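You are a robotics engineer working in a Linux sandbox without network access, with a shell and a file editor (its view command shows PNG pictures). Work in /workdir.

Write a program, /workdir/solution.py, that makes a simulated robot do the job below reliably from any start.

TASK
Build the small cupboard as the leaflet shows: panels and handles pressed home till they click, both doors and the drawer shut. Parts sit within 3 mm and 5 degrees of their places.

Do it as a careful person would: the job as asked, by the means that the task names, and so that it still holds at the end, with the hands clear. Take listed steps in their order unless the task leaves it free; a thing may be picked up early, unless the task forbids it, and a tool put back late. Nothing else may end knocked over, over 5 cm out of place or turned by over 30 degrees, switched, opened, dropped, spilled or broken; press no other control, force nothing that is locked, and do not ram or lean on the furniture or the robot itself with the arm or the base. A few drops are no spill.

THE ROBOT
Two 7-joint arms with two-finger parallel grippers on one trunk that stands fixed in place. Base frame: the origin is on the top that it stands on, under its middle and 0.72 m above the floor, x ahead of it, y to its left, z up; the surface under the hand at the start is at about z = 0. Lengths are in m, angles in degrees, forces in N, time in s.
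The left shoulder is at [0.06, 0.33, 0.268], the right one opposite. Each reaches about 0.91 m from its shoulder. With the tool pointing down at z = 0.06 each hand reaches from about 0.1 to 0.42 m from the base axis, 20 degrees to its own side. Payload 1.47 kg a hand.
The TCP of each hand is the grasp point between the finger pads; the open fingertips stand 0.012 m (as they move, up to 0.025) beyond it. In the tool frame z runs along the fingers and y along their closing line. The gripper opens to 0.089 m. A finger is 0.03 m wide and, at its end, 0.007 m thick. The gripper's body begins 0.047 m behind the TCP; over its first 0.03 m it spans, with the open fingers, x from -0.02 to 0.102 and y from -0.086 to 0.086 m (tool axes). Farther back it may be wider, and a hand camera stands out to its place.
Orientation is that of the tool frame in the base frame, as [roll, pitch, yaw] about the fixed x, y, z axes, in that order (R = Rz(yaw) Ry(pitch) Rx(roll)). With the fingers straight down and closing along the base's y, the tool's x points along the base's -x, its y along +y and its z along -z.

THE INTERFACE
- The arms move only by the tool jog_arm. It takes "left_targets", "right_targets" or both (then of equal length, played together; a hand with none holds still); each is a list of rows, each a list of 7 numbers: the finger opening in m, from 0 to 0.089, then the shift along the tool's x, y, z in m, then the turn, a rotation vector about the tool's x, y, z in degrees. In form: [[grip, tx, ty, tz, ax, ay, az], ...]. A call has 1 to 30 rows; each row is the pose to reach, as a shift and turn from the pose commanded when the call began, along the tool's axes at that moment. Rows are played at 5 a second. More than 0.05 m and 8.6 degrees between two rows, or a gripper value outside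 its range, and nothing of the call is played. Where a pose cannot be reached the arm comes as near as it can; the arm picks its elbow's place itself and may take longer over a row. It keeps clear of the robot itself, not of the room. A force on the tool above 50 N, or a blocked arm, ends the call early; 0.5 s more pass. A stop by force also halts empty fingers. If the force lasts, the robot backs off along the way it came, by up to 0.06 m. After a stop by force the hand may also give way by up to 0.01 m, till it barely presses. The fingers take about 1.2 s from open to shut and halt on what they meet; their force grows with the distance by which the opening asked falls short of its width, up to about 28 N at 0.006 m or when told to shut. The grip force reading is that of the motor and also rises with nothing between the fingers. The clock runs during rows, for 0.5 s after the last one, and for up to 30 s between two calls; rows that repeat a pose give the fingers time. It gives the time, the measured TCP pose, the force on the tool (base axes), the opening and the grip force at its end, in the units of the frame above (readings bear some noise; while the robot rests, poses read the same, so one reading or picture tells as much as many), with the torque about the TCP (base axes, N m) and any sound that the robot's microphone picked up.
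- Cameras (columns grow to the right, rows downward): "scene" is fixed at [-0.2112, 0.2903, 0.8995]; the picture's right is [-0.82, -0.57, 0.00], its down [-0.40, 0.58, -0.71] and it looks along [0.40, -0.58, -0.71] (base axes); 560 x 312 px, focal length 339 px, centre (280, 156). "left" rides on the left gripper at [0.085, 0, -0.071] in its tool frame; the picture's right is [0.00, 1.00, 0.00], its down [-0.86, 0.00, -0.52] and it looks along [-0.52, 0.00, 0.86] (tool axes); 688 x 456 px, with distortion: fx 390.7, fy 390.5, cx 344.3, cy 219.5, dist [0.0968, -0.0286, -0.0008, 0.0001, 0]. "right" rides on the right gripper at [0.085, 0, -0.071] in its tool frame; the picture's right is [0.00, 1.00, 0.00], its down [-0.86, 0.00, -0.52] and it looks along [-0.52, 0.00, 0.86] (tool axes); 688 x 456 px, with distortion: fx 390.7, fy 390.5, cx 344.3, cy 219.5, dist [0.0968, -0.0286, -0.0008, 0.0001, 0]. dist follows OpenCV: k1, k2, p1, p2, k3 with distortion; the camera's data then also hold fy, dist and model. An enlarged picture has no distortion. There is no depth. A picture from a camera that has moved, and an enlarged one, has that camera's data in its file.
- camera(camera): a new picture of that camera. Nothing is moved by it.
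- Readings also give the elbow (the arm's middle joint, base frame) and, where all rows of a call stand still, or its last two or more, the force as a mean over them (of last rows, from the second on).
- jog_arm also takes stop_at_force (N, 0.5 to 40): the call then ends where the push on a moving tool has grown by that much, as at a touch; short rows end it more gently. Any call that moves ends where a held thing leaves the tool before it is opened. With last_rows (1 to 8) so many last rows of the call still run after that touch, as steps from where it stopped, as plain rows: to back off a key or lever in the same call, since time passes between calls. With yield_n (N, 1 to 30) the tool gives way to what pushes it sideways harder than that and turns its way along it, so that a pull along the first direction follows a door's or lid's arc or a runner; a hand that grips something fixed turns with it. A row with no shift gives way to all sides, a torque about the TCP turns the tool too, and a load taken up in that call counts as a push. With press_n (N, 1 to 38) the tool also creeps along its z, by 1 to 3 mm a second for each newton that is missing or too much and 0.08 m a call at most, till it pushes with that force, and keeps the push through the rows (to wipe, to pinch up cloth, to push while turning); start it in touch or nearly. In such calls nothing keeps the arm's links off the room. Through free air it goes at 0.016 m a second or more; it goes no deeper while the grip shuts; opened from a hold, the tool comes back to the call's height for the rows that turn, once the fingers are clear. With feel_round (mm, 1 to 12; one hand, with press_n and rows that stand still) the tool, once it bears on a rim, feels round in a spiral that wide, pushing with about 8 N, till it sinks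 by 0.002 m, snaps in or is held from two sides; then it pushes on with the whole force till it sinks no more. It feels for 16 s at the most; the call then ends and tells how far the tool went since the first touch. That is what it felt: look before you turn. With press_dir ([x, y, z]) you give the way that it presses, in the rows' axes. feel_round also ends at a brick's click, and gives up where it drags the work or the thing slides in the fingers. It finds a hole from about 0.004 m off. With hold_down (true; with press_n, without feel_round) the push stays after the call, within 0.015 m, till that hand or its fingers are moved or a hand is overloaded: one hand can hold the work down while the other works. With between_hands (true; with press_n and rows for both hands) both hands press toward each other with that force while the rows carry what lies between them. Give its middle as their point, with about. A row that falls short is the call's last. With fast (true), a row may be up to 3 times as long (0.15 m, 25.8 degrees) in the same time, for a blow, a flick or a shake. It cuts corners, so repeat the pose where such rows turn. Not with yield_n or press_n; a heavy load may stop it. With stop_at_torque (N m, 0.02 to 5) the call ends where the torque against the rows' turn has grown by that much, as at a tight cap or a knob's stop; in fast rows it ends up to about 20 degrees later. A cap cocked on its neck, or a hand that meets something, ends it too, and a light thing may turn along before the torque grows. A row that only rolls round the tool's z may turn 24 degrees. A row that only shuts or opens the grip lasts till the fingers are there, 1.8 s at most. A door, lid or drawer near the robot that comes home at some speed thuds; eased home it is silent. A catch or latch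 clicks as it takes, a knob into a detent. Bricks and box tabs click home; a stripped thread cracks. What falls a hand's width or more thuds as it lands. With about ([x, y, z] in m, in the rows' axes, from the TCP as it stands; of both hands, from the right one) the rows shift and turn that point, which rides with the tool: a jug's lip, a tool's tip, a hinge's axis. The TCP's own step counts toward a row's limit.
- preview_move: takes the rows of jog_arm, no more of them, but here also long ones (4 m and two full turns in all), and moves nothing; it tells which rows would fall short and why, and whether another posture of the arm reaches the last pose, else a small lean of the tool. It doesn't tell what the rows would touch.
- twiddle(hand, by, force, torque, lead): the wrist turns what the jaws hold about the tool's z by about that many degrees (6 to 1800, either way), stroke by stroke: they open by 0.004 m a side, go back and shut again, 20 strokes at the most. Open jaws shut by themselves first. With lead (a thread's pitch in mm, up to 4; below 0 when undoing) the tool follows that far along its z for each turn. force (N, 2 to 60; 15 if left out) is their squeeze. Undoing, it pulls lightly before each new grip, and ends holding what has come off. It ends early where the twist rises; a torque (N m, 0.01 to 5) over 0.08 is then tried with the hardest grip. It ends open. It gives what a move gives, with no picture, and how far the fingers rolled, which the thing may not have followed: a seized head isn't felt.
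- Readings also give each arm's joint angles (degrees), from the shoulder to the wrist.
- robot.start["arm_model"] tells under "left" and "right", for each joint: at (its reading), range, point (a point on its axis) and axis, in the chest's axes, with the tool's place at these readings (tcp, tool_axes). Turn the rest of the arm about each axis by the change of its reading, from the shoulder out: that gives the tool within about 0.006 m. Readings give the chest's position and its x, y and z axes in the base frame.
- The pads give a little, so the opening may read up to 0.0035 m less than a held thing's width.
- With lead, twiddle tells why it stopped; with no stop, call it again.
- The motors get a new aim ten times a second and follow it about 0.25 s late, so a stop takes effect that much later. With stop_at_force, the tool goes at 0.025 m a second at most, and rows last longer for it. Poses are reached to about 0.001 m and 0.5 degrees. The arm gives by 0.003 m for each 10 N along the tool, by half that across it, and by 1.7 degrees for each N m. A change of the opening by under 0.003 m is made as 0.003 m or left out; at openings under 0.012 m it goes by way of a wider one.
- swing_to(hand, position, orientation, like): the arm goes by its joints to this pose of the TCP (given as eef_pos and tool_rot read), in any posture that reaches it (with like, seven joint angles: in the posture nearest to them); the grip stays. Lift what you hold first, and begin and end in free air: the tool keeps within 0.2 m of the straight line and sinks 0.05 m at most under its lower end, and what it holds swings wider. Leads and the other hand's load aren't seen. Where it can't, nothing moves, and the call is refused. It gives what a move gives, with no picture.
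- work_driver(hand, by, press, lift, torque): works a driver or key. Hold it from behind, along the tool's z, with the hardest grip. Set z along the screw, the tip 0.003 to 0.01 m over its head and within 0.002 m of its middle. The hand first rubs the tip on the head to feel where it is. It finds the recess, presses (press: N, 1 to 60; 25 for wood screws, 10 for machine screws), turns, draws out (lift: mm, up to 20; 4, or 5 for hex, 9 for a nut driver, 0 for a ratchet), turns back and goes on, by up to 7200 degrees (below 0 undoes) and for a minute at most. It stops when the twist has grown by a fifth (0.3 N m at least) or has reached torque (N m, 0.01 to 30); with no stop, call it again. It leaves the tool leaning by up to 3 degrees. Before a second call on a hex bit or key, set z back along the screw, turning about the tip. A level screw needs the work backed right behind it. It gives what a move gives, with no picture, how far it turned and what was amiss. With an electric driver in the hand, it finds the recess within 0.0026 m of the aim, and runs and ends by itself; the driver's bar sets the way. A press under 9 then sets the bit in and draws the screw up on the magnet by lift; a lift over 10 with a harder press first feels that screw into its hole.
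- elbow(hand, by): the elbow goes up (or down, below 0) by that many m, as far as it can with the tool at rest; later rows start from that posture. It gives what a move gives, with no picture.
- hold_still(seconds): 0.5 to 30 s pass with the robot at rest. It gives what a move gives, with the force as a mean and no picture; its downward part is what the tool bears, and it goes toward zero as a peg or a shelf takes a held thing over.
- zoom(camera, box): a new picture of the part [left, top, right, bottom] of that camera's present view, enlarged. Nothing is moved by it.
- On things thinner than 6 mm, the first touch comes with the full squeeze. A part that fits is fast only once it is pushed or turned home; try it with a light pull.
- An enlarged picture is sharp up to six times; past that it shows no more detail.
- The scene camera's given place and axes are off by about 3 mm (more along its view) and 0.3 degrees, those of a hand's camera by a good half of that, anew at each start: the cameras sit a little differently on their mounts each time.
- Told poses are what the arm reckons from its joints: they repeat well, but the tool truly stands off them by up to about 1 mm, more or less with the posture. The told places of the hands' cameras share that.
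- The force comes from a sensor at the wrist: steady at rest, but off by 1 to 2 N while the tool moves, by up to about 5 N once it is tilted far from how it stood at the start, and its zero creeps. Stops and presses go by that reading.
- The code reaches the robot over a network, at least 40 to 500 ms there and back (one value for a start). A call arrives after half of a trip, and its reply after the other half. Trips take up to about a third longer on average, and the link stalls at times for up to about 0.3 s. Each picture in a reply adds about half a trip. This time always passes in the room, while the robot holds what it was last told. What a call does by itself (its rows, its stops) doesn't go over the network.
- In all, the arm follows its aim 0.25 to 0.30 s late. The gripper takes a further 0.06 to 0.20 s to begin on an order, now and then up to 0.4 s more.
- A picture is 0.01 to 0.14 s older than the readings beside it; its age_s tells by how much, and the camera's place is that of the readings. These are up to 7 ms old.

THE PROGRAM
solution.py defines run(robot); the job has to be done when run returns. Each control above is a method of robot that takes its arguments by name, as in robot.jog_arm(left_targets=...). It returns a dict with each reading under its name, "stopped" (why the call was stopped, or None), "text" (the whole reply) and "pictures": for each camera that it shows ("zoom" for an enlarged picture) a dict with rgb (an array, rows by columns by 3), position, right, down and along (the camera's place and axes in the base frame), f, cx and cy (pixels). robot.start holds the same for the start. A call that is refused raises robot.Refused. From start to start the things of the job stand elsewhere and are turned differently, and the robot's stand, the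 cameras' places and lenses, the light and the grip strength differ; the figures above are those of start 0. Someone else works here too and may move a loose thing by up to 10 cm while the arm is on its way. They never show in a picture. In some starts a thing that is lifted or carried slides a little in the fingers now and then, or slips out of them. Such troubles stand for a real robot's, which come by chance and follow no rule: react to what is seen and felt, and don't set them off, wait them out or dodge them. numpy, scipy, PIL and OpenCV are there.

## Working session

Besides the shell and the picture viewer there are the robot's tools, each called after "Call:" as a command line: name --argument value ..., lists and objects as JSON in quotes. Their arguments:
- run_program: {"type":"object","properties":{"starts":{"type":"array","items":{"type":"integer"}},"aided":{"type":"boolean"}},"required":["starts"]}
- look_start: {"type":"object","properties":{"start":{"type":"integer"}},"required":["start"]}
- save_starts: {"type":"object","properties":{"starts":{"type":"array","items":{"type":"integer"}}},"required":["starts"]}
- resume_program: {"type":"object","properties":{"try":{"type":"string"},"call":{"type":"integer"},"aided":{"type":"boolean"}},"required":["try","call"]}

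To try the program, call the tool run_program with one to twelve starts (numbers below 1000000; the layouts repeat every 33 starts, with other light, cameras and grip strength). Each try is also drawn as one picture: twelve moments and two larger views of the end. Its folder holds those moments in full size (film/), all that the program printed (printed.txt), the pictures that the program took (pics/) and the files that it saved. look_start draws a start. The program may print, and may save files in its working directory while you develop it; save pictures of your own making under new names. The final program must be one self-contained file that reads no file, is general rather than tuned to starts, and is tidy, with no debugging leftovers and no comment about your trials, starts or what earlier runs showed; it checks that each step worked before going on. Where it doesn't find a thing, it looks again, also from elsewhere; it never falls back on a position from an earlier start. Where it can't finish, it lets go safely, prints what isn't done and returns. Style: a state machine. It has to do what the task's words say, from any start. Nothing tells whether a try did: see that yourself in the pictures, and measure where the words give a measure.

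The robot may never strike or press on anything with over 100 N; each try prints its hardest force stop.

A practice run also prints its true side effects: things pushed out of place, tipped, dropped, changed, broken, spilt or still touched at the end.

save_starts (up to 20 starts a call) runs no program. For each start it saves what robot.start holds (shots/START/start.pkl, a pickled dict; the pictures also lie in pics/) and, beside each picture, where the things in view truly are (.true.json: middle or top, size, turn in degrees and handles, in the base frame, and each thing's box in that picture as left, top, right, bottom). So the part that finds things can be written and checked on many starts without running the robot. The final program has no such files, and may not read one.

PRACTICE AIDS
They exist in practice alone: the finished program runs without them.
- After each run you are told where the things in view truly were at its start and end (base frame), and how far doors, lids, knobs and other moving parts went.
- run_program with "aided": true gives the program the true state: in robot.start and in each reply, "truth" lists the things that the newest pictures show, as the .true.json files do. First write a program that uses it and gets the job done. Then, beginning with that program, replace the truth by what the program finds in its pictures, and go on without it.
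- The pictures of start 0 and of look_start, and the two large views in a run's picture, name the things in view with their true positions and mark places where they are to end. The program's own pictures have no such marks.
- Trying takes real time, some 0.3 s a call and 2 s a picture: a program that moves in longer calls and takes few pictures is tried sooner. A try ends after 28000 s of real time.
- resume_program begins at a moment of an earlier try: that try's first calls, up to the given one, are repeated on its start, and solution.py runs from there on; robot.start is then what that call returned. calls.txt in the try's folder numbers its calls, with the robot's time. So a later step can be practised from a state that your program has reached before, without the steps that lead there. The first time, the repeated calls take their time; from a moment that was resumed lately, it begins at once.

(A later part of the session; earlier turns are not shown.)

```bash
cd /workdir && cat src/05_vision.py; cat dev/hooks.py
```

```text
# ---------------------------------------------------------------- pictures and edge fitting

CONTRASTS = np.array([[0.1, 0.1, 0.1], [-0.5, 0.5, 0], [0, -0.5, 0.5]]).T


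class View:
    """An enlarged picture with its camera. `blind` marks where the robot itself is in the way."""

    def __init__(self, picture, lens, fingers, others):
        self.rgb = np.asarray(picture["rgb"])
        self.told = frame(picture["position"], np.array([picture[k] for k in ("right", "down", "along")]).T)
        self.focal = picture["f"]
        self.centre = np.array([picture["cx"], picture["cy"]]) - 0.5
        self.size = np.array(self.rgb.shape[1::-1])
        self.lens = lens
        if lens.balance is None:
            black = self.rgb[self.cover(fingers[:4], -1.5 * MM)]
            black = black[black.sum(1) <= np.median(black.sum(1))].mean(0) + 1
            lens.balance = black.mean() / black
        self.image = cv2.GaussianBlur(np.float32(self.rgb * lens.balance), (0, 0), 0.8)
        plain = cv2.medianBlur(np.uint8(np.hypot(*tints(self.image)) < 0.09), 5)
        plain = cv2.dilate(plain, np.ones((9, 9))) > 0
        self.blind = (self.cover(fingers, 2 * MM) & plain) | self.cover(others, 10 * MM)

    @property
    def pose(self):
        return self.told @ twist(self.lens.mount)

    def project(self, points, pose=None):
        local = apply(inverse(self.pose if pose is None else pose), points)
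        return self.centre + self.focal * local[..., :2] / np.maximum(local[..., 2:], 1e-3)

    def on_plane(self, pixels, height):
        """Where the rays through these pixels meet a level plane."""
        pose = self.pose
        rays = np.insert((np.asarray(pixels, float) - self.centre) / self.focal, 2, 1, axis=-1) @ pose[:3, :3].T
        return pose[:3, 3] + rays * (height - pose[2, 3]) / np.minimum(rays[..., 2:], -1e-3)

    def shows(self, points, margin=4):
        """Which points lie within the picture and clear of the robot."""
        pixels = self.project(points)
        inside = np.all((pixels >= margin) & (pixels <= self.size - 1 - margin), axis=-1)
        x, y = np.moveaxis(np.clip(pixels, 0, self.size - 1).astype(int), -1, 0)
        return inside & ~self.blind[y, x]

    def sample(self, image, pixels):
        x, y = np.moveaxis(np.asarray(pixels, np.float32), -1, 0)
        return cv2.remap(image, x, y, cv2.INTER_LINEAR, borderMode=cv2.BORDER_REPLICATE)

    def cover(self, solids, grow=0.0):
        """The pixels that these solids cover."""
        mask = np.zeros(self.rgb.shape[:2], np.uint8)
        pose, signs = self.pose, corners_of(np.array([[-1] * 3, [1] * 3]))
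        for solid in solids:
            corners = solid[:3] + signs * (solid[12:15] + solid[15] + grow) @ solid[3:12].reshape(3, 3)
            if np.all((corners - pose[:3, 3]) @ pose[:3, 2] > 5 * MM):
                cv2.fillConvexPoly(mask, cv2.convexHull(np.int32(self.project(corners, pose))), 1)
        return mask > 0

    def grain(self, point):
        """The size of a pixel at the distance of a point."""
        return np.linalg.norm(point - self.told[:3, 3]) / self.focal


def tints(image):
    """How much greener than red, and how much bluer than green, the pixels are."""
    r, g, b = np.moveaxis(image, -1, 0)
    return (g - r) / (g + r + 8), (b - g) / (b + g + 8)


def likeness(colour, image):
    """From -1 for pixels that are clearly not of a colour to 1 for those that clearly are."""
    green, blue = tints(image)
    if colour == "yellow":
        margin = np.minimum(np.minimum(1.6 * green - blue - 0.09, -0.19 - blue), 0.01 - green)
    elif colour == "pink":
        margin = np.minimum(-0.08 - green, blue)
    elif colour == "grey":
        margin = 0.07 - np.hypot(1.5 * green + 0.02, blue + 0.02)
    elif colour == "paper":
        return -likeness("wood", image)
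    elif colour == "wood":
        margin = np.minimum(np.minimum(-0.015 - green, -0.06 - blue), blue + 0.28)
    else:
        margin = green - 0.025
    return np.clip(margin / 0.025, -1, 1)


def hidden(points, eye, solids, shrink=0.7 * MM, colours=None):
    """Which points lie in or behind these solids, or behind those of their own colour."""
    axes, half = solids[:, 3:12].reshape(-1, 3, 3), solids[:, 12:15] + 0.7 * solids[:, 15:16] - shrink
    start = np.tensordot(points, axes, (1, 2)) - np.einsum("sij,sj->si", axes, solids[:, :3])
    way = np.tensordot(eye - points, axes, (1, 2)) + 1e-12
    middle, span = -start / way, np.abs(half / way)
    near, far = (middle - span).max(2), (middle + span).min(2)
    alike = True if colours is None else colours[:, None] == np.take(COLOURS, solids[:, 16].astype(int))
    return np.any((near < far) & (far > 0) & (near < 1) & alike, axis=1)


def outline(shape, pose, eye, others):
    """The edge points that show from `eye`: their indices, places and outward directions."""
    local_eye = apply(inverse(pose), eye)
    sight = unit(local_eye - shape.point)
    outward = unit(np.cross(shape.tangent, sight))
    facing_a, facing_b = np.sum(shape.face_a * sight, 1), np.sum(shape.face_b * sight, 1)
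    is_box = shape.form == "box"
    outward[is_box & (np.sum(outward * (shape.face_a + shape.face_b), 1) < 0)] *= -1
    shows = np.where(is_box, facing_a * facing_b < 0, (shape.form == "rod") | (facing_a > 0.2))
    k = np.flatnonzero(shows & (np.abs(np.sum(shape.tangent * sight, 1)) < 0.97))
    place = shape.point + outward * shape.radius[:, None]
    beside = place + outward * 1.2 * MM
    inner = hidden((beside + sight)[k], (beside - sight)[k], shape.solids, 0, shape.colour[k])
    k = k[(shape.form[k] == "hole") | ~inner]
    k = k[~hidden(place[k], local_eye, shape.solids) & ~hidden(apply(pose, beside[k]), eye, others)]
    return k, place[k], outward[k]


def find_edges(view, shape, pose, reach, others):
    """Searches across the expected outline, `reach` to either side, for the true one.

    Gives the outline's points, the pixels found for them, the outline's normals in the picture
    (scaled to metres) and the number of points that were looked for.
    """
    eye = view.pose[:3, 3]
    index, place, outward = outline(shape, pose, eye, others)
    world = apply(pose, place)
    keep = view.shows(world)
    index, place, outward, world = index[keep], place[keep], outward[keep], world[keep]
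    if len(index) < 3:
        return place[:0], np.zeros((0, 2)), np.zeros((0, 2)), 0
    pixels = view.project(world)
    along = unit(view.project(apply(pose, place + shape.tangent[index] * 0.1 * MM)) - pixels)
    across = view.project(apply(pose, place + outward * 0.1 * MM)) - pixels
    across = unit(across - along * np.sum(across * along, 1, keepdims=True))
    scale = ((world - eye) @ view.pose[:3, 2]) / view.focal
    half = int(np.ceil(reach / np.median(scale))) + 5
    steps = np.arange(-half, half + 1.0)
    line = pixels[:, None] + across[:, None] * steps[:, None]
    profile = np.mean([view.sample(view.image, line + along[:, None] * t) for t in (-3, -1.5, 0, 1.5, 3)], 0)
    light = uniform_filter1d(profile.mean(2), 9, 1)[:, 1:-1] + 8
    change = np.linalg.norm((profile[:, 2:] - profile[:, :-2]) @ CONTRASTS, axis=2)
    ours = np.zeros(profile.shape[:2], bool)
    for colour in set(shape.colour[index]):
        ours |= (shape.colour[index] == colour)[:, None] & (likeness(colour, profile) > -1)
    ours = np.roll(ours, 3, 1)[:, 1:-1]
    score = change / light * np.where(ours, 1, 0.15) * np.exp(-0.5 * (steps[1:-1] * scale[:, None] / reach) ** 2)
    score[:, 1:-1] *= (change[:, 1:-1] >= change[:, 2:]) & (change[:, 1:-1] >= change[:, :-2])
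    best = 3 + np.argmax(score[:, 3:-3], 1)
    rows = np.arange(len(best))
    before, peak, after = (change[rows, best + k] for k in (-1, 0, 1))
    offset = steps[best + 1] + 0.5 * (before - after) / np.minimum(before - 2 * peak + after, -1e-6)
    good = score[rows, best] > 0.02
    found = pixels + across * offset[:, None]
    return place[good], found[good], (across * scale[:, None])[good], len(index)


ON_TABLE = (1, 1, 0, 0, 0, 1)
FREE = (1, 1, 1, 1, 1, 1)
FINE = (4, 2, 1, 0.6)
WIDER = (12, 7, *FINE)
GOOD = 0.88
STRIDE = np.repeat([20 * MM, np.radians(10)], 3)


def fit(shape, pose, views, others, freedom=ON_TABLE, axes=None, reaches=FINE, start=None, calibrate=False):
    """Moves a shape until its outline lies on the edges in the pictures.

    `freedom` tells how far it may plausibly shift from the pose along and turn about `axes` (level ones
    through its middle, if none are given), 1 standing for 20 mm or 10 degrees. With `calibrate` the
    camera's mount is fitted as well. Gives the pose and the share of the outline that was found.
    """
    axes = frame(apply(pose, shape.middle)) if axes is None else axes
    spread = STRIDE * freedom
    loose = np.flatnonzero(spread)
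    mount = views[0].lens.mount
    mount_spread = np.repeat([1.5 * MM, np.radians(0.2)], 3)
    away = inverse(axes) @ (pose if start is None else start) @ inverse(pose) @ axes
    x = np.r_[np.r_[away[:3, 3], rotation_vector(away)][loose] / spread[loose], mount / mount_spread if calibrate else []]

    def placed(x):
        v = np.zeros(6)
        v[loose] = x[:len(loose)] * spread[loose]
        return axes @ twist(v) @ inverse(axes) @ pose

    def misses(x):
        T = placed(x)
        cameras = [v.told @ twist(x[-6:] * mount_spread) if calibrate else v.pose for v in views]
        return np.concatenate([np.sum((v.project(apply(T, place), camera) - found) * normal, 1)
                               for v, camera, (place, found, normal, _) in zip(views, cameras, edges)])

    def costs(x):
        m = misses(x) / tolerance
        return np.r_[np.sign(m) * np.sqrt(np.log1p(m * m)), 3 * x * min(1, 0.3 * MM / tolerance)]

    for reach in reaches:
        edges = [find_edges(v, shape, placed(x), reach * MM, others) for v in views]
        if sum(len(e[0]) for e in edges) < 8:
            return pose, 0.0
        tolerance = max(0.4 * reach, 0.25) * MM
        x = x + least_squares(lambda change: costs(x + change), 0 * x, method="lm", max_nfev=25 * len(x),
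                              xtol=1e-4, ftol=1e-5).x
        if calibrate:
            mount[:] = x[-6:] * mount_spread
    distance = np.linalg.norm(axes[:3, 3] - views[0].told[:3, 3])
    return placed(x), np.sum(np.abs(misses(x)) < max(reaches[-1] * MM, distance / 350)) / sum(e[3] for e in edges)


def agreement(shape, pose, views, others, plain=1.0):
    """How well the pictures show the shape's colours and dark holes where they should be, from -1 to 1.
    It is scaled by `plain` where only one of several colours would show."""
    seen = {}
    world, solids = apply(pose, shape.skin), np.vstack([moved(shape.solids, pose), others])
    for view in views:
        sight = unit(view.pose[:3, 3] - world)
        k = np.flatnonzero(view.shows(world) & (np.sum(sight @ pose[:3, :3] * shape.normal, 1) > 0.25))
        k = k[~hidden((world + sight * 0.5 * MM)[k], view.pose[:3, 3], solids, 0)]
        for colour in set(shape.skin_colour[k]):
            pixels = view.project(world[k[shape.skin_colour[k] == colour]])[None]
            if colour == "dark":
                around = cv2.medianBlur(view.rgb[..., 1], 2 * int(9 * MM / view.grain(world[0])) + 3)
                ratio = view.sample(view.rgb[..., 1], pixels) / (view.sample(around, pixels) + 1.0)
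                values = np.clip(8 * (0.75 - ratio), -1, 1)
            else:
                values = likeness(colour, view.sample(view.image, pixels))
            seen.setdefault(colour, []).extend(values[0])
    shares = [(np.mean(values), min(len(values), 12)) for values in seen.values()]
    scale = plain if len(seen) == 1 < len(set(shape.skin_colour)) else 1.0
    return scale * np.average([s for s, _ in shares], weights=[n for _, n in shares]) if seen else 0.0


class Overlap:
    """Tells for many poses at once how much of its colours a shape covers in the pictures. Other colours
    count against it, and what the known solids account for counts little."""

    def __init__(self, shape, views, known):
        area = np.cumsum(shape.area * (shape.skin_colour != "dark"))
        k = np.searchsorted(area, np.arange(400) * 0.618034 % 1 * area[-1], "right")
        self.points, self.normals = np.float32(shape.skin[k].T), np.float32(shape.normal[k].T)
        colours, self.layer = np.unique(shape.skin_colour[k], return_inverse=True)
        self.views, self.maps = views, []
        for view in views:
            alike = np.array([likeness(colour, view.image) for colour in colours])
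            for layer, colour in zip(alike, colours):
                theirs = known[np.isin(known[:, 16], [COLOURS.index(colour), COLOURS.index("paper")])]
                layer[view.cover(theirs, 1.5 * MM) & (layer > 0)] *= 0.2
            alike = np.where(alike > 0, alike, np.minimum(alike.max(0), 0)) * ~view.blind
            self.maps.append(np.array([np.pad(cv2.blur(layer, (5, 5)), 1) for layer in alike]))

    @staticmethod
    def pixels(view, x, y, depth):
        return tuple(np.clip(view.centre[k] + 1.5 + view.focal * p / depth, 0, view.size[k] + 1).astype(int)
                     for k, p in ((1, y), (0, x)))

    def at(self, points):
        """How much the pictures speak for any of the colours at these points."""
        local = [apply(inverse(view.pose), points).T for view in self.views]
        return sum(maps.max(0)[self.pixels(view, x, y, np.maximum(z, 0.01))]
                   for view, maps, (x, y, z) in zip(self.views, self.maps, local))

    def __call__(self, poses):
        total = 0
        for view, maps in zip(self.views, self.maps):
            local = np.float32(inverse(view.pose) @ poses)[:, :3]
            points = local[..., :3] @ self.points + local[..., 3:]
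            depth = np.maximum(points[:, 2], 0.01)
            facing = np.maximum(-np.sum(local[..., :3] @ self.normals * points, 1), 0) / depth
            total += np.mean(facing * maps[(self.layer, *self.pixels(view, points[:, 0], points[:, 1], depth))], 1)
        return total


def posed(shape, middles, rotations):
    """The poses that put a shape's middle at these points, turned in these ways."""
    poses = np.tile(np.eye(4), (len(rotations), 1, 1))
    poses[:, :3, :3], poses[:, :3, 3] = rotations, middles - rotations @ shape.middle
    return poses


def hunt(shape, poses, overlap, freedom, axes=None, keep=3):
    """Shakes poses about, ever more gently, and gives the few that end up with the best overlap."""
    random, R = np.random.default_rng(0), np.eye(3) if axes is None else axes[:3, :3]
    poses = np.array(poses)
    scores = overlap(poses)
    for scale in np.geomspace(1, 0.05, 14):
        best = np.argsort(-scores)[:max(keep, min(int(0.7 * len(poses)), 200))]
        poses = poses[best]
        tries = np.repeat(poses, max(6, 120 // len(poses)), 0)
        steps = scale * STRIDE * freedom * random.normal(size=(len(tries), 6)) * (random.random((len(tries), 6)) < 0.6)
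        spins = Rotation.from_rotvec(steps[:, 3:] @ R.T)
< truncated lines 289-351 >
    likeliest = np.argsort(-overlap(np.array(starts)))[:20]
    return max((judged(kind.shape, starts[k], views, others) for k in likeliest), key=by_merit)


def ground(low, high, cell):
    """A grid of points on the table."""
    x, y = np.meshgrid(*[np.arange(a, b + cell / 2, cell) for a, b in zip(low, high)])
    return np.dstack([x, y, 0 * x])


def evidence(views, colour, points, known=()):
    """How far the pictures speak for a colour at a grid of points, leaving out what the known solids cover."""
    total = weight = np.zeros(points.shape[:2], np.float32)
    for view in views:
        usable = np.pad(~(view.blind | view.cover(known, 2 * MM))[1:-1, 1:-1], 1).astype(np.float32)
        pixels = view.project(points)
        counts = view.sample(usable, pixels)
        total, weight = total + counts * view.sample(likeness(colour, view.image), pixels), weight + counts
    return total / np.maximum(weight, 1)


def search(shape, rest, views, region, known=(), count=3):
    """The places within a convex region of the table where the colours in the pictures best match the
    shape as seen from above, each with its score."""
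    solids = moved(shape.solids, rest)
    extent = apply(rest, shape.extent)
    middle, height = (extent.min(0) + extent.max(0)) / 2 * [1, 1, 0], extent[:, 2].max()
    radius = np.linalg.norm((extent - middle)[:, :2], axis=1).max()
    cell = np.clip(radius / 20, 2.5 * MM, 8 * MM)
    half = np.ones(2) * (int(radius / cell) + 5) * cell
    patch, table = ground(-half, half, cell), ground(region.min(0) - radius, region.max(0) + radius, cell)
    top, colours = np.zeros(patch.shape[:2]), np.full(patch.shape[:2], "", object)
    names = np.array([p.colour for p in shape.pieces if p.form != "hole"], object)
    for z in np.linspace(0, height, 25)[1:] - 0.5 * MM:
        apart = distances((patch + middle + z * UP).reshape(-1, 3), solids).reshape(*top.shape, -1)
        inside = apart.min(2) < max(0.5 * MM, height / 100)
        top[inside], colours[inside] = np.ceil(z / height * 6) * height / 6, names[apart.argmin(2)][inside]
    seen = cache(lambda colour, z: evidence(views, colour, table + z * UP, known))
    layers, main = [], names[0]
    for colour in set(colours[top > 0]):
        share = (colours == colour) / (np.sum(colours == colour) + 30)
        layers += [(seen(colour, z), share * (top == z)) for z in set(top[colours == colour])]
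    away = cv2.distanceTransform(np.uint8(top == 0), cv2.DIST_L2, 3)
    ring = (away > 1) & (away < 4)
    layers.append((-np.minimum(seen(main, 0.0), seen(main, np.median(top[top > 0]))), ring / ring.sum()))
    weight = sum(kernel.sum() for _, kernel in layers)
    yaws = np.arange(0, 360, 10 if radius < 0.06 else 5)
    scores = np.zeros((len(yaws), *table.shape[:2]), np.float32)
    for (k, yaw), (image, kernel) in product(enumerate(yaws), layers):
        spin = cv2.getRotationMatrix2D((len(patch) // 2,) * 2, -float(yaw), 1)
        scores[k] += cv2.filter2D(image, -1, cv2.warpAffine(np.float32(kernel / weight), spin, kernel.shape),
                                  borderType=cv2.BORDER_CONSTANT)
    scores[:, np.max(np.insert(table[..., :2], 2, 1, axis=2) @ ConvexHull(region).equations.T, 2) > 0] = -1
    result = []
    for _ in range(count):
        k, i, j = np.unravel_index(np.argmax(scores), scores.shape)
        result.append((scores[k, i, j], flat(*table[i, j, :2], yaws[k]) @ frame(-middle) @ rest))
        near = np.linalg.norm(table - table[i, j], axis=2) < 0.6 * radius
        scores[np.abs(wrap(yaws - yaws[k]))[:, None, None] * near < 45 * near] = -1
    return result




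# ======== dev hooks
import pickle, time, sys, traceback
np.set_printoptions(precision=1,suppress=True,linewidth=200)
LOG=[]; CLOCK=[0]; TRUTH=[None]; VERB=[1]
def show(T): return '%.1f %.1f %.1f y%.1f t%.1f'%(*(T[:3,3]*1000),yaw_of(T),tilt_of(T))
def d6(T): return '%s %s'%(T[:3,3]*1000,np.degrees(rotation_vector(T)))
class Spy:
    def __init__(s,r): s.r=r; s.start=r.start; s.Refused=r.Refused; s.n=0; s.last={}
    def __getattr__(s,name):
        def f(**k):
            try: x=getattr(s.r,name)(**k)
            except s.r.Refused as e: print('   REFUSED',name,str(e)[:100],np.int32(k.get('like',0)),np.int32(s.last.get(k.get('hand','left')+'_joint angles',0)),[f.name for f in traceback.extract_stack()][-9:-4]); raise
            s.n+=1; CLOCK[0]=x.get('clock',CLOCK[0]); CLOCK[1:]=[s.n]
            if 'left_joint angles' in x: s.last=x
            if x.get('truth'): TRUTH[0]=x['truth']
            return x
        return f
_call=Arm._call
def call(s,control,**k):
    n=len(s.heard)
    try: _call(s,control,**k)
    finally:
        st=[f.name for f in traceback.extract_stack()]; who=[n for n in st if n in('press','lower','fit_clip','slide_drawer','press_home','shut','put_down','sound','drag')]
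        new=len(s.heard)>n
        if who and ('press' in who or who[-1] in('fit_clip','slide_drawer') or 'feel' in st or 'nudge' in st) or s.stopped or new:
            print('   #%d %s %s z%.1f F%s w%.1f %s %s'%(CLOCK[1],s.side[0],who[-1] if who else st[-4],s.pose[2,3]*1000,s.force,s.width*1000,(s.stopped or '').replace('stopped in row','row').replace(' (%s hand)'%s.side,'').split('changed by as')[0].replace('the force on the tool ','F')[:70],s.heard[n:] or ''),*(['T',s.torque*100,s.pose[:2,3]*1000] if 'nudge' in st else []))
Arm._call=call
_view=World.view
def view(s,arm,points=None):
    v=_view(s,arm,points); v.n=len(LOG); who=[f.name for f in traceback.extract_stack()][-4:-1]
    LOG.append(dict(n=v.n,call=CLOCK[1],who=who,side=arm.side,pose=arm.pose,width=arm.width,png=cv2.imencode('.png',v.rgb)[1],told=v.told,f=v.focal,centre=v.centre,blind=cv2.imencode('.png',np.uint8(v.blind))[1],lens=(arm.lens.mount.copy(),arm.lens.balance),truth=TRUTH[0],
        load=arm.load and (arm.load.thing.kind.name,arm.load.seat),things=[(t.kind.name,t.pose) for t in s.standing()],members=[('plinth',np.eye(4))]+[(d.kind.name,d.seat) for d in s.done],fits=[]))
    return v
World.view=view
_fit=fit
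def fit(shape,pose,views,*a,**k):
    T,q=_fit(shape,pose,views,*a,**k); who=traceback.extract_stack()[-2].name
    if who=='calibrate': print('  v%d %s %s q%.2f'%(views[-1].n,who,d6(inverse(pose)@T),q),views[0].lens.mount*1000)
    return T,q
def kind_name(shape): return next((k.name for k in globals().values() if isinstance(k,Kind) and k.shape is shape),'insert' if len(set(shape.colour))>1 and 'grey' in shape.colour else 'cupboard')
_locate=locate
def locate(shape,pose,views,*a,**k):
    q,T=_locate(shape,pose,views,*a,**k); who=traceback.extract_stack()[-2].name
    for v in views: LOG[v.n]['fits'].append((T,q,pose,kind_name(shape)))
    if who!='observe': print('  v%d %s %s %s q%.2f'%(views[-1].n,who,kind_name(shape),d6(inverse(pose)@T),q))
    return q,T
_seek=seek
def seek(shape,near,radius,views,*a,**k):
    q,T=_seek(shape,near,radius,views,*a,**k)
    if T is not None:
        for v in views: LOG[v.n]['fits'].append((T,q,T,kind_name(shape)))
    print('  v%d seek %s %s q%.2f'%(views[-1].n,kind_name(shape),T is not None and show(T),q)); return q,T
_lying=lying
def lying(kind,near,views,*a):
    q,T=_lying(kind,near,views,*a)
    for v in views: LOG[v.n]['fits'].append((T,q,T,kind.name))
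    print('  v%d lying %s %s q%.2f'%(views[-1].n,kind.name,show(T),q)); return q,T
def against_truth(s,thing,T):
    key={'cupboard':'plinth','left door':'pink','right door':'pink'}.get(thing.kind.name,thing.kind.name)
    c=apply(T,[0,0,0] if thing is s.cupboard else thing.kind.shape.middle); tt=min([t for t in TRUTH[0] or [] if key in t['name']],key=lambda t:np.linalg.norm(c-t['centre']),default=None)
    return '' if tt is None else 'err %s %.1f'%((T[:3,:3].T@(c-tt['centre']))[:2]*1000,(yaw_of(T)-tt['yaw']+45)%90-45)+(' tilt %.0f/%.0f'%(tilt_of(T),tt['tilt']) if tt['tilt']>3 else '')
_observe=Sight.observe
def observe(s,thing,arm,*a):
    old=thing.pose; r=_observe(s,thing,arm,*a); T,q,*_=LOG[-1]['fits'][-1]
    print('  v%d %s observe %s %s q%.2f %s %s'%(len(LOG)-1,arm.side[0],thing.kind.name,d6(inverse(old)@T),q,against_truth(s,thing,T),'' if r else 'NOT SEEN')); return r
Sight.observe=observe
_confirm=Sight.confirm
def confirm(s,thing,*a):
    r=_confirm(s,thing,*a); print('  confirm',thing.kind.name,r,show(thing.pose),thing.pocket is not None,against_truth(s,thing,thing.pose)); return r
Sight.confirm=confirm
_cand=Sight.candidates
def candidates(s,kinds,views,*a,**k):
    r=_cand(s,kinds,views,*a,**k); print('  v%d cand'%views[-1].n,' | '.join('%.2f %s %.0f,%.0f,%.0f'%(m,t.kind.name[:6],*t.pose[:2,3]*1000,yaw_of(t.pose))+('t%.0f'%tilt_of(t.pose) if tilt_of(t.pose)>1 else '') for m,t in r[:5])); return r
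Sight.candidates=candidates
_plan=Planner.plan
def plan(s,thing,step):
    m=_plan(s,thing,step)
    if m is None: print('#%d t%.0f NOPLAN here %d'%(CLOCK[1],CLOCK[0],len(s.holds(thing,thing.pose)))); return
    print('#%d t%.0f PLAN %s %s g%d cost %.1f final %s q %s -> %s'%(CLOCK[1],CLOCK[0],m.thing.kind.name,m.arm.side,[g is m.grasp for g in m.thing.kind.grasps].index(True),m.cost,m.final,np.int32(m.taking),np.int32(m.putting)),*(['THEN g%d'%[g is m.then.grasp for g in m.thing.kind.grasps].index(True)] if m.then else [])); return m
Planner.plan=plan
_height=Arm.height
_sound=Hands.sound
def sound(s,arm,ledge):
    old=arm.load.seat; _sound(s,arm,ledge); print('      sounded %.1f applied %.1f'%(SOUND[0]*1000,gap(old,arm.load.seat)[0]*1000))
Hands.sound=sound
SOUND=[0]
_feel=Arm.feel
def feel(s,*a,**k):
    r=_feel(s,*a,**k); f=sys._getframe(1)
    if f.f_code.co_name=='lower': print('      h%.1f (%.1f %.1f)'%(s.height(f.f_locals['goal'])*1000,f.f_locals['x'],f.f_locals['y']))
    if f.f_code.co_name=='sound': SOUND[0]=s.height(f.f_locals['ledge'])
    return r
Arm.feel=feel
_run=run
def run(robot):
    t=time.time(); c=time.process_time(); real=sys.stdout; sys.stdout=open('out.txt','w',buffering=1)
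    try: _run(Spy(robot))
    except Exception: traceback.print_exc(file=sys.stdout)
    finally:
        pickle.dump(LOG,open('log.pkl','wb')); print('END calls',CLOCK[1],'clock %.0f real %.0f cpu %.0f views %d'%(CLOCK[0],time.time()-t,time.process_time()-c,len(LOG)))
        sys.stdout=real; L=open('out.txt').read().splitlines(); print('in',sum(' is in.' in l for l in L),'troubles',sum('Trouble' in l for l in L),L[-2][:90],L[-1][4:])
# ---- checkpoints for resume_program
import io, os
def _ids():
    g={'K'+k.name:k for k in globals().values() if isinstance(k,Kind)}
    g.update({'P%d'%i:p for i,(k,p) in enumerate(POCKETS)}); return g
def save_state(b):
    ids={id(v):k for k,v in _ids().items()}
    class P(pickle.Pickler):
        def persistent_id(s,o):
            if isinstance(o,Spy): return 'robot'
            if isinstance(o,Kind) and o.name=='cupboard': return 'Kplinth'
            if isinstance(o,Step): return 'step'
            if isinstance(o,Counter): return 'counter'
            return ids.get(id(o))
        def reducer_override(s,o):
            if type(o).__name__ in('Thing','Arm','Lens','Load','Grasp','Move'): return dict,(),None,None,iter([('_cls',type(o).__name__),*o.__dict__.items()])
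            return NotImplemented
    d={k:v for k,v in b.__dict__.items() if k not in('move','parked','done','meeting','failures','part')}; d['_arm']=b.move and b.move.arm.side; d['_n']=len(b.steps); d['_parked']=[b.parked[a] for a in b.arms]
    P(open('state_%d.pkl'%CLOCK[1],'wb')).dump(d)
def load_state(b,robot,path):
    ids=_ids(); ids['robot']=robot; ids['step']=None; ids['counter']=Counter()
    class U(pickle.Unpickler):
        def persistent_load(s,k): return ids[k]
    memo={}
    def conv(o):
        if id(o) in memo: return memo[id(o)]
        if isinstance(o,dict) and '_cls' in o:
            r=memo[id(o)]=object.__new__(globals()[o['_cls']]); r.__dict__.update({k:conv(v) for k,v in o.items() if k!='_cls'}); return r
        if isinstance(o,(list,tuple)): return type(o)(conv(x) for x in o)
        return o
    raw=U(open(path,'rb')).load(); d={k:conv(v) for k,v in raw.items()}
    n=d.pop('_n'); d.pop('_parked'); side=d.pop('_arm',None); k=len(b.steps)-n; d['done'],d['steps']=b.steps[:k],b.steps[k:]; d['troubles']=Counter(); d['surveyed']=True
    fresh=b.arms; parked=[b.parked[a] for a in fresh]; b.__dict__.update(d); b.parked=dict(zip(b.arms,parked))
    for a,f in zip(b.arms,fresh): a.__dict__={**f.__dict__,**a.__dict__,'heard':''}
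    b.move=Move(None,getattr(b,side or 'left'),None,None,None,None,0)
    if b.done: b.cupboard.kind=assembly(b.done)
_choose=Builder.choose
def choose(s):
    if s.surveyed and not any(a.load for a in s.arms): save_state(s)
    return _choose(s)
Builder.choose=choose
RESUME=None
_init=Builder.__init__
def init(s,robot):
    if not RESUME: return _init(s,robot)
    now=robot.start; robot.start=pickle.load(open('/workdir/shots/0/start.pkl','rb')); _init(s,robot); robot.start=now
    load_state(s,robot,RESUME); robot.n=int(RESUME.split('_')[-1][:-4]); CLOCK[1:]=[robot.n]
Builder.__init__=init
_check=Builder.check
def check(s):
    name=s.done[-1].kind.name; r=_check(s); T=TRUTH[0] or []
    p=[t for t in T if 'plinth' in t['name']]
    if p:
        P=flat(*p[0]['centre'][:2],p[0]['yaw']); print('   truth: cup',(s.cupboard.pose-P)[:2,3]*1000,'%.1f'%wrap(yaw_of(s.cupboard.pose)-yaw_of(P)),'|',' | '.join('%s %s y%d t%d'%(t['name'].replace('small ','').replace('cupboard ','')[:9],apply(inverse(P),t['centre'])*1000,wrap(t['yaw']-p[0]['yaw']),t['tilt']) for t in T if np.linalg.norm(np.subtract(t['centre'],p[0]['centre'])[:2])<.11 and (name.replace('left ','').replace('right ','') in t['name'] or 'pink' in t['name'] and abs(wrap(t['yaw']-p[0]['yaw']))>1)))
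    if len(s.done)>=STOP.get(START(),STOP.get(0,99)): return None
    return r
Builder.check=check
# ---- injected faults: FAULTS[start or 0][number of done steps] = ('drop', share) | ('slide', x, z, angle) | ('cup', x, y, yaw)
FAULTS={}; STOP={}
def START(): return int(os.getcwd().split('start')[-1]) if 'start' in os.getcwd() else FAULTS.get('start',0)
def fault(s,kind):
    F=FAULTS.get(START(),FAULTS.get(0,{})); f=F.get(len(s.done))
    if f and f[0]==kind: print('FAULT',f); return F.pop(len(s.done))[1:]
_take=Hands.take
def take(s,m):
    if m.final and (f:=fault(s,'slide')):
        off=mm(f[0],0,-f[1])@turn('y',f[2]); real=m.grasp; m.grasp=replace(real,tool=real.tool@off); _take(s,m); m.grasp=real; m.arm.load.seat=off@m.arm.load.seat
    else: _take(s,m)
Hands.take=take
_bring=Builder.bring
def bring(s):
    arm=s.move.arm
    if f:=fault(s,'drop'):
        goal=arm.holding(s.seat(s.step.way[0])); t=arm.load.thing; P=frame(arm.aim[:3,3]+f[0]*(goal-arm.aim)[:3,3],arm.aim[:3,:3])@turn('z',f[2] if len(f)>2 else 0); P[2,3]+=f[1]-lowest(moved(arm.hand(),P))
        s.travel(arm,P); arm.load=None; arm.grip(.05); arm.grip(0); t.lost=True; raise Trouble('dropped on purpose')
    if f:=fault(s,'cup'): s.cupboard.pose=s.cupboard.pose@flat(f[0]*MM,f[1]*MM,f[2])
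    return _bring(s)
Builder.bring=bring
```

```bash
cd /workdir && sed -n 286,356p src/05_vision.py; cat dev/t37.py; cat dev/state.py; cat dev/s.sh; cat dev/drops.py; ls runs | tail -30
```

```text
        tries = np.repeat(poses, max(6, 120 // len(poses)), 0)
        steps = scale * STRIDE * freedom * random.normal(size=(len(tries), 6)) * (random.random((len(tries), 6)) < 0.6)
        spins = Rotation.from_rotvec(steps[:, 3:] @ R.T)
        middles = tries[:, :3] @ np.r_[shape.middle, 1]
        pivots = middles if axes is None else axes[:3, 3]
        middles = pivots + spins.apply(middles - pivots) + steps[:, :3] @ R.T
        tries = posed(shape, middles, spins.as_matrix() @ tries[:, :3, :3]).reshape(len(poses), -1, 4, 4)
        tries = np.concatenate([poses[:, None], tries], 1)
        results = overlap(tries.reshape(-1, 4, 4)).reshape(len(poses), -1)
        poses, scores = tries[np.arange(len(poses)), results.argmax(1)], results.max(1)
    return list(poses[np.argsort(-scores)[:keep]])


def by_merit(pair):
    return pair[0]


def judged(shape, pose, views, others, *arguments):
    """A fitted pose and its merit, which is 1 where the outline and the colours match all over. Of two
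    poses that look alike, the upright one is the likelier."""
    pose, share = fit(shape, pose, views, others, *arguments)
    return (2 * share + agreement(shape, pose, views, others)) / 3 + 0.04 * min(pose[2, 2], 0), pose


def locate(shape, guess, views, others, freedom=ON_TABLE, axes=None):
    """The merit and the pose of the best match of a shape that should be near the guess."""
    best = judged(shape, guess, views, others, freedom, axes)
    if best[0] < GOOD:
        rough = hunt(shape, [guess] * 8, Overlap(shape, views, others), freedom, axes)
        for reaches, start in product((WIDER, FINE), (rough[0], guess, rough[-1])):
            merit, pose = judged(shape, guess, views, others, freedom, axes, reaches, start)
            best = (merit, pose) if merit > best[0] + 0.02 else best
            if best[0] > GOOD:
                break
    return best


def seek(shape, near, radius, views, others, upright=False):
    """The merit and the pose of the best match of a shape around a point, however it lies or leans."""
    random, best, known = np.random.default_rng(0), (0.0, None), grown(others, 3 * MM)
    turns = turn("z", np.arange(4) * 90)[:, :3, :3] if upright else Rotation.create_group("O").as_matrix()
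    freedom = np.array(ON_TABLE if upright else FREE) * [*[min(1, np.ptp(shape.bounds) / 0.1)] * 3, 2, 2, 2]
    for _ in range(4):
        overlap = Overlap(shape, views, known)
        points = near + random.normal(size=(60000, 3)) * radius / 2
        points[:, 2] = shape.middle[2] if upright else 0.25 * random.random(len(points)) ** 3
        points = points[np.argsort(-overlap.at(points) - 0.3 * len(views) * random.random(len(points)))[:400]]
        spins = turn("z", random.uniform(0, 90, 2000))[:, :3, :3] @ random.choice(turns, 2000)
        rough = hunt(shape, posed(shape, np.tile(points, (5, 1)), spins), overlap, freedom)[0]
        twins = posed(shape, apply(rough, shape.middle), rough[:3, :3] @ turns)
        for start in hunt(shape, twins, overlap, 0.4 * freedom, keep=8):
            if apply(start, shape.corners)[:, 2].min() > -0.03:
                found = judged(shape, start, views, others, freedom, None, WIDER if upright else WIDER[1:])
                best = max(best, found, key=by_merit)
        if best[0] > 0.75:
            break
        known = np.vstack([known, grown(moved(shape.solids, rough), 0.02)])
    return best


def lying(kind, near, views, others):
    """The merit and the pose of the best match of a part that lies on the table near a point."""
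    overlap, starts = Overlap(kind.shape, views, others), []
    freedom = np.array(ON_TABLE) * [0.5, 0.5, 0, 0, 0, 1.5]
    for rest, sector in product(kind.rests(0.03), range(0, 360, 60)):
        starts += hunt(kind.shape, [kind.laid(rest, near, sector + yaw) for yaw in (0, 20, 40)], overlap, freedom, keep=1)
    likeliest = np.argsort(-overlap(np.array(starts)))[:20]
    return max((judged(kind.shape, starts[k], views, others) for k in likeliest), key=by_merit)


def ground(low, high, cell):
# t37.py RUN CALL : why does the plan fail?
exec(open('/workdir/dev/state.py').read())
b=state(sys.argv[1],sys.argv[2]); th=min([t for t in b.things if t.kind is b.step.kind],key=lambda t:t.pocket is not None); G=th.kind.grasps
print(th.kind.name,th.pose[:3,3],tilt_of(th.pose))
f=lambda h:[(a.side[0],G.index(g),round(float(c),1)) for (a,g),(c,q) in h.items()]
print('here',f(b.holds(th,th.pose)))
ob=b.obstacles(b.left,[th],planning=True)
print([(i,int(1000*clearance(moved(hand_solids(g.opening),[th.pose@g.tool,th.pose@g.tool@mm(z=-25)]),ob))) for i,g in enumerate(G) if (th.pose@g.tool)[2,2]<-.3])
t=time.time()
try: m=b.plan(th,b.step); print(m.arm.side,G.index(m.grasp) if m.thing is th else 'cup',m.then and G.index(m.then.grasp),m.cost,m.final)
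except Trouble as e: print(e)
print(time.time()-t)
exec(open('/workdir/dev/lg.py').read().split("if __name__")[0])
import io,os,traceback
H=open('/workdir/dev/hooks.py').read()
class Spy: pass
exec(H[H.index('def _ids'):H.index('_choose=')])
def state(run,call):
    r=FakeRobot(0); b=Builder(r); load_state(b,r,glob.glob(f'/workdir/runs/{run}*/state_{call}.pkl')[0]); return b
#!/bin/bash
# s.sh RUN : short story of the troubles in a run
f=$(ls -d /workdir/runs/$1*)/out.txt
grep -E 'FAULT|Trouble|^  confirm|PLAN|is in\.|drag|REFUSED|applied [1-9]|Traceback|Error|NOT SEEN' $f | sed -E 's/^#([0-9]+) t[0-9]+ PLAN .* (l|r)[a-z]+ g([0-9]+) cost ([0-9.]+) final (.).*\] ?(THEN )?(g[0-9]+)?$/\2\3=\7\5/; s/=T/F/; s/=F/>/; s/^The (.*) is in\./[\1]/; s/Trouble: (the )?/!/; s/ of the fingers//; s/dropped on purpose.//; s/^  confirm [a-z ]+(True|False) ([-0-9]+)\.. ([-0-9]+)\.. ([-0-9]+)\.. y\S+ t([0-9]+)\.. \S+/@\1(\2,\3,\4 t\5)/; s/.*sounded .* applied/slid/; s/.*observe (.*) \[.*\] \[.*q(\S+) .*NOT SEEN/?\2/; s/^ +#([0-9]+) . drag z([0-9.]+) F(\[.*\]).*/drag\2\3/' | uniq | tr -s ' ' | tr '\n' ' ' | sed -E 's/\] ([lr][0-9]+F )*\[/, /g' | fold -w 4000; echo
# drops.py seed n step.. : can the planner recover a part dropped on the table?
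exec(open('/workdir/dev/t13.py').read().split("if __name__")[0])
def scene(s,k):
    W=world_of(s); steps=steps_of_leaflet()
    for st in steps[:k]:
        th=next((t for t in W.things if t.kind is st.kind),None)
        if th: W.things.remove(th)
    if k: W.cupboard.kind=assembly(steps[:k])
    W.cupboard.seen_by=W.left
    return W,steps[k],next((t for t in W.things if t.kind is steps[k].kind),None)
def dropped(seed,k,r=None):
    rng=np.random.default_rng([seed,k])
    while True:
        s=int(rng.integers(33)); W,st,th=scene(s,k)
        if th is None or W.cramped()>0 or least(W.seats(th,st))==np.inf: continue
        a,b=th.middle,W.cupboard.middle; th.pocket=None; R=th.kind.rests(.05); j=rng.integers(len(R)) if r is None else r%len(R)
        for _ in range(20):
            p=a+rng.uniform()*(b-a)+rng.normal(size=3)*.05; th.pose=th.kind.laid(R[j],p,rng.uniform(0,360))
            if p[0]>.02 and clearance(th.solids,np.vstack([W.blockers(th),*[x.links(W.parked[x])[:1] for x in W.arms]]))>.003: return s,W,st,th,j
def updesc(T):
    u=T[2,:3]; i=np.argmax(np.abs(u)); return '+-'[int(u[i]<0)]+'xyz'[i]
if __name__=='__main__':
  seed,n=int(sys.argv[1]),int(sys.argv[2])
  for k in map(int,sys.argv[3:]):
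    for i in range(n):
        s,W,st,th,j=dropped(seed+i,k,i); t0=time.time(); out='%d/%d L%d %s up%s at %.2f,%.2f gap%.0f: '%(k,seed+i,s,th.kind.name,updesc(th.pose),*th.middle[:2],1000*clearance(th.solids,W.blockers(th))); W.make_way=lambda *a:None
        try:
            for hop in range(5):
                m=W.plan(th,st)
                if m is None: raise Trouble()
                out+='%s%d(%.1f)'%(m.arm.side[0].upper(),th.kind.grasps.index(m.grasp),m.grasp.cost)
                if m.then: m=m.then; out+='=%s%d'%(m.arm.side[0].upper(),th.kind.grasps.index(m.grasp))
                if m.final: break
                th.pose,th.pocket=m.goal,W.pocket_at(th.kind,m.goal); out+='>%s>'%('pocket' if th.pocket is not None else updesc(th.pose))
        except Trouble as e: out+='FAIL here=%d'%len(W.holds(th,th.pose))
        print(out,'%.0fs'%(time.time()-t0),flush=True)
024_start40
025_start40
026_start101
026_start104
026_start112
026_start125
027_start103
027_start106
027_start109
027_start117
028_start102
028_start107
028_start115
028_start118
028_start121
028_start129
028_start137
028_start145
029_start165
029_start166
029_start169
029_start171
029_start172
029_start174
029_start175
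029_start176
030_start177
030_start179
030_start180
030_start182
```

```bash
cd /workdir && dev/s.sh 030_start177; grep -n -B12 -A12 'planned posture' runs/030_start177/out.txt | cut -c1-220 | head -70; grep -c REFUSED runs/02[89]*/out.txt runs/030*/out.txt; grep -l 'planned posture' runs/*/out.txt
```

```text
l3F FAULT ('drop', 0.1, 0.15, 10) ! @True(507,215,35 t108) err [ 1.1 -0. ] 0.3 tilt 108/108 l32=g0F slid 1.8 [tall back] r0F FAULT ('drop', 0.5, 0.15, 30) ! @True(423,47,5 t90) err [-1.8 0. ] -0.7 tilt 90/90 l29=g3F [tall side, tall side] l0F FAULT ('drop', 0.6, 0.15, 20) ! @True(401,176,105 t179) err [-1. -0.8] -0.3 r42=g3F  REFUSED swing_to it found no way there; nothing moved [ 23 8 0 92 -59 -26 93,  40 18 0 79 -29 28 20, 'run', 'run', 'run', 'present', 'travel'] !left arm does not take the planned posture. @True(339,7,63 t89) err [ 0.4 -0.6] 9.5 tilt 90/90 l67=g3F slid 1.3 [left door] r0F ?0.42 r0F ?-0.12 !right door is not where it was. @False(382,235,0 t0) err [ 0.4 -0.8] -0.6 @False(382,235,0 t0) err [ 0.1 -0.9] -0.6 @False(383,235,0 t0) err [ 1. -0.3] -0.6 @False(383,235,-0 t0) err [ 1. -0.3] -0.4 @True(382,235,-0 t0) err [ 0.1 -0.2] -0.6 @True(100,105,4 t89) err [0.3 0.6] -0.4 tilt 90/90 r31=g0F [right door] r6F FAULT ('drop', 0.4, 0.17, 0) ! @True(282,-316,8 t90) err [-2.6 14.4] -1.1 tilt 90/180 #667 t1585 NOPLAN here 0 drag61.1[0.6 2.7 0.3] drag61.6[ 0.3 2.5 -0.1] !door handle lay where no hand could take it. @True(272,-294,38 t179) err [-0.8 0.3] 0.2 tilt 180/180 l25> r9F [door handle] l61> l59> l0F [door handle] l5F FAULT ('drop', 0.3, 0.15, 10) ! @True(245,-256,-1 t0) err [-0.4 -0.7] 0.3 l3F [shelf, low back, low side] r0F ?0.60 r0F [low side, top] r15> r3F [carrying handle, drawer] 
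94-  v48 seek left door 254.7 -159.9 -10.8 y177.3 t85.6 q0.67
95-  v51 confirm left door [-9.5  3.1 -3.6] [ 2.2  9.5 -0.2] q0.49
96-  v51 seek left door 401.3 176.0 105.7 y102.7 t179.6 q0.67
97-  v51 lying left door 411.1 181.7 3.8 y-68.1 t5.3 q0.40
98-  confirm left door True 401.3 176.0 105.7 y102.7 t179.6 False err [-1.  -0.8] -0.3
99-  v52 l observe cupboard [ 0.4 -1.   0. ] [ 0.   0.  -0.1] q0.78 err [ 0.7 -0.2] 0.2 
100-   truth: cup [-0.7  0.2] 0.2 | left pink [-43.4 -50.3  64. ] y88 t90 | tall side [82.1  0.3 72. ] y0 t0 | tall side [-81.1  -0.2  72. ] y0 t0
101-#295 t655 PLAN left door right g42 cost 8.2 final False q [ 56  33   0  90   0  56 -46] -> [  6  18   0 142 -83 -87 108] THEN g3
102-  v53 r observe left door [ 2.5  0.4 -0. ] [-0.  0. -6.] q0.80 err [ 1.6 -0.2] 5.7 
103-   REFUSED swing_to it found no way there; nothing moved [ 23   8   0  92 -59 -26  93] [ 40  18   0  79 -29  28  20] ['run', 'run', 'run', 'present', 'travel']
104-  v54 l observe left door [ -1.4  -0.3 -10.4] [0.  0.5 0. ] q0.92 err [-0.2 -0. ] -0.5 tilt 90/90 
105-  v55 l observe left door [-0.4 -0.1  0.2] [0. 0. 0.] q0.91 err [-0.5 -0.2] -0.6 tilt 90/90 
106:Trouble: the left arm does not take the planned posture.
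107-  v58 find left door [-0.3 22.4 27.6] [  0.4 -16.3  29.6] q0.59
108-  v58 seek left door 342.7 -101.8 46.0 y-121.3 t90.8 q0.69
109-  v61 confirm left door [  1.6 -44.4   7.5] [-2.1  3.7 -6.3] q0.68
110-  v61 seek left door 339.3 7.3 63.5 y-175.5 t89.9 q0.91
111-  v61 lying left door 336.7 -32.6 102.9 y85.8 t174.6 q0.51
112-  confirm left door True 339.3 7.3 63.5 y-175.5 t89.9 False err [ 0.4 -0.6] 9.5 tilt 90/90
113-  v62 l observe cupboard [0.7 0.7 0. ] [0. 0. 0.] q0.90 err [1.4 0.6] 0.2 
114-   truth: cup [-1.4 -0.5] 0.2 | left pink [-43.4 -50.3  64. ] y88 t90 | tall side [82.1  0.3 72. ] y0 t0 | tall side [-81.1  -0.2  72. ] y0 t0
115-#360 t824 PLAN left door left g67 cost 8.4 final False q [ 50   4   0 133   0  42 -44] -> [ 30 -29   0 144  45  47 -87] THEN g3
116-  v63 r observe cupboard [-0.3 -0.1  0. ] [0.  0.  0.2] q0.91 err [1.  0.4] 0.5 
117-#369 t855 PLAN left door left g67 cost 8.2 final False q [ 50   4   0 133   0  42 -44] -> [ 30 -29   0 144  45  47 -87] THEN g3
118-  v64 l observe left door [ 0.  -0.1  1.2] [-0.3 -0.   0. ] q0.86 err [ 0.4 -0.5] 9.8 tilt 90/90 
runs/028_start102/out.txt:21
runs/028_start107/out.txt:0
runs/028_start115/out.txt:0
runs/028_start118/out.txt:1
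runs/028_start121/out.txt:3
runs/028_start129/out.txt:0
runs/028_start137/out.txt:3
runs/028_start145/out.txt:2
runs/029_start165/out.txt:0
runs/029_start166/out.txt:0
runs/029_start169/out.txt:0
runs/029_start171/out.txt:0
runs/029_start172/out.txt:0
runs/029_start174/out.txt:0
runs/029_start175/out.txt:1
runs/029_start176/out.txt:0
runs/030_start177/out.txt:1
runs/030_start179/out.txt:0
runs/030_start180/out.txt:0
runs/030_start182/out.txt:0
runs/030_start177/out.txt
```

```bash
cd /workdir && ls runs/030_start177 | grep -v state_; ls runs/030_start177/film; grep -rl 'not set down' runs --include=*.txt --include=*.json | head; for r in 179 180 182; do dev/s.sh 030_start$r; done
```

```text
calls.txt
film
film.png
log.pkl
out.txt
pics
printed.txt
solution.py
00_0s.png
01_72s.png
02_121s.png
03_252s.png
04_395s.png
05_612s.png
06_855s.png
07_1053s.png
08_1331s.png
09_1820s.png
10_2237s.png
11_2618s.png
l3F [tall back, tall side] l3F FAULT ('drop', 0.0, 0.15, 15) ! @True(386,342,47 t113) err [ 0.2 -0. ] -11.7 tilt 113/113 l34=g0F slid 1.3 [tall side, left door] r0F FAULT ('drop', 0.15, 0.15, -20) ! @True(342,116,18 t89) err [ 0.4 -0.2] 0.5 tilt 90/90 l41> l31=g3F [right door, door handle] r0F FAULT ('drop', 0.3, 0.17, 20) ! @True(403,-313,18 t180) err [ 0.6 -1.1] -0.3 tilt 180/180 r62> r59> r5F [door handle, shelf, low back] r0F FAULT ('drop', 0.5, 0.2, 10) ! @True(238,130,48 t131) err [-1.1 -0.6] 2.2 tilt 132/132 l31=g6F [low side, low side, top] r13> r3F FAULT ('drop', 0.3, 0.17, 0) !right arm was stopped on its way (stopped in row 5 (right hand): the force on the tool passed its limit at 50 N (the readings are from after the stop); the commanded pose is now the measured one). r0F [carrying handle, drawer] 
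r0F [tall back] r0F FAULT ('drop', 0.6, 0.15, -30) ! @True(229,-67,66 t117) err [-0.5 0.3] 0.4 tilt 117/117 #115 t234 NOPLAN here 0 !no hand can bring the tall side to its seat. #115 t234 NOPLAN here 0 !no hand can bring the tall side to its seat. #115 t234 NOPLAN here 0 !no hand can bring the tall side to its seat. 
l3F FAULT ('drop', 0.6, 0.15, 20) ! @True(470,57,87 t90) err [ 0. -0.5] 0.6 tilt 90/90 l3F [tall back] l3F slid 18.8 [tall side, tall side] r0F FAULT ('drop', 0.3, 0.2, 0) ! @True(268,43,9 t21) err [-0.8 -0.6] 0.0 tilt 21/22 #226 t514 NOPLAN here 0 drag142.8[-0.5 -0.1 1. ] drag142.1[-0.3 -0.1 0.2] !left door lay where no hand could take it. @True(268,43,9 t21) err [-0.4 0.2] 0.1 tilt 22/22 #260 t637 NOPLAN here 0 !no hand can bring the left door to its seat. #260 t637 NOPLAN here 0 !no hand can bring the left door to its seat. #260 t637 NOPLAN here 0 !no hand can bring the left door to its seat. 
```

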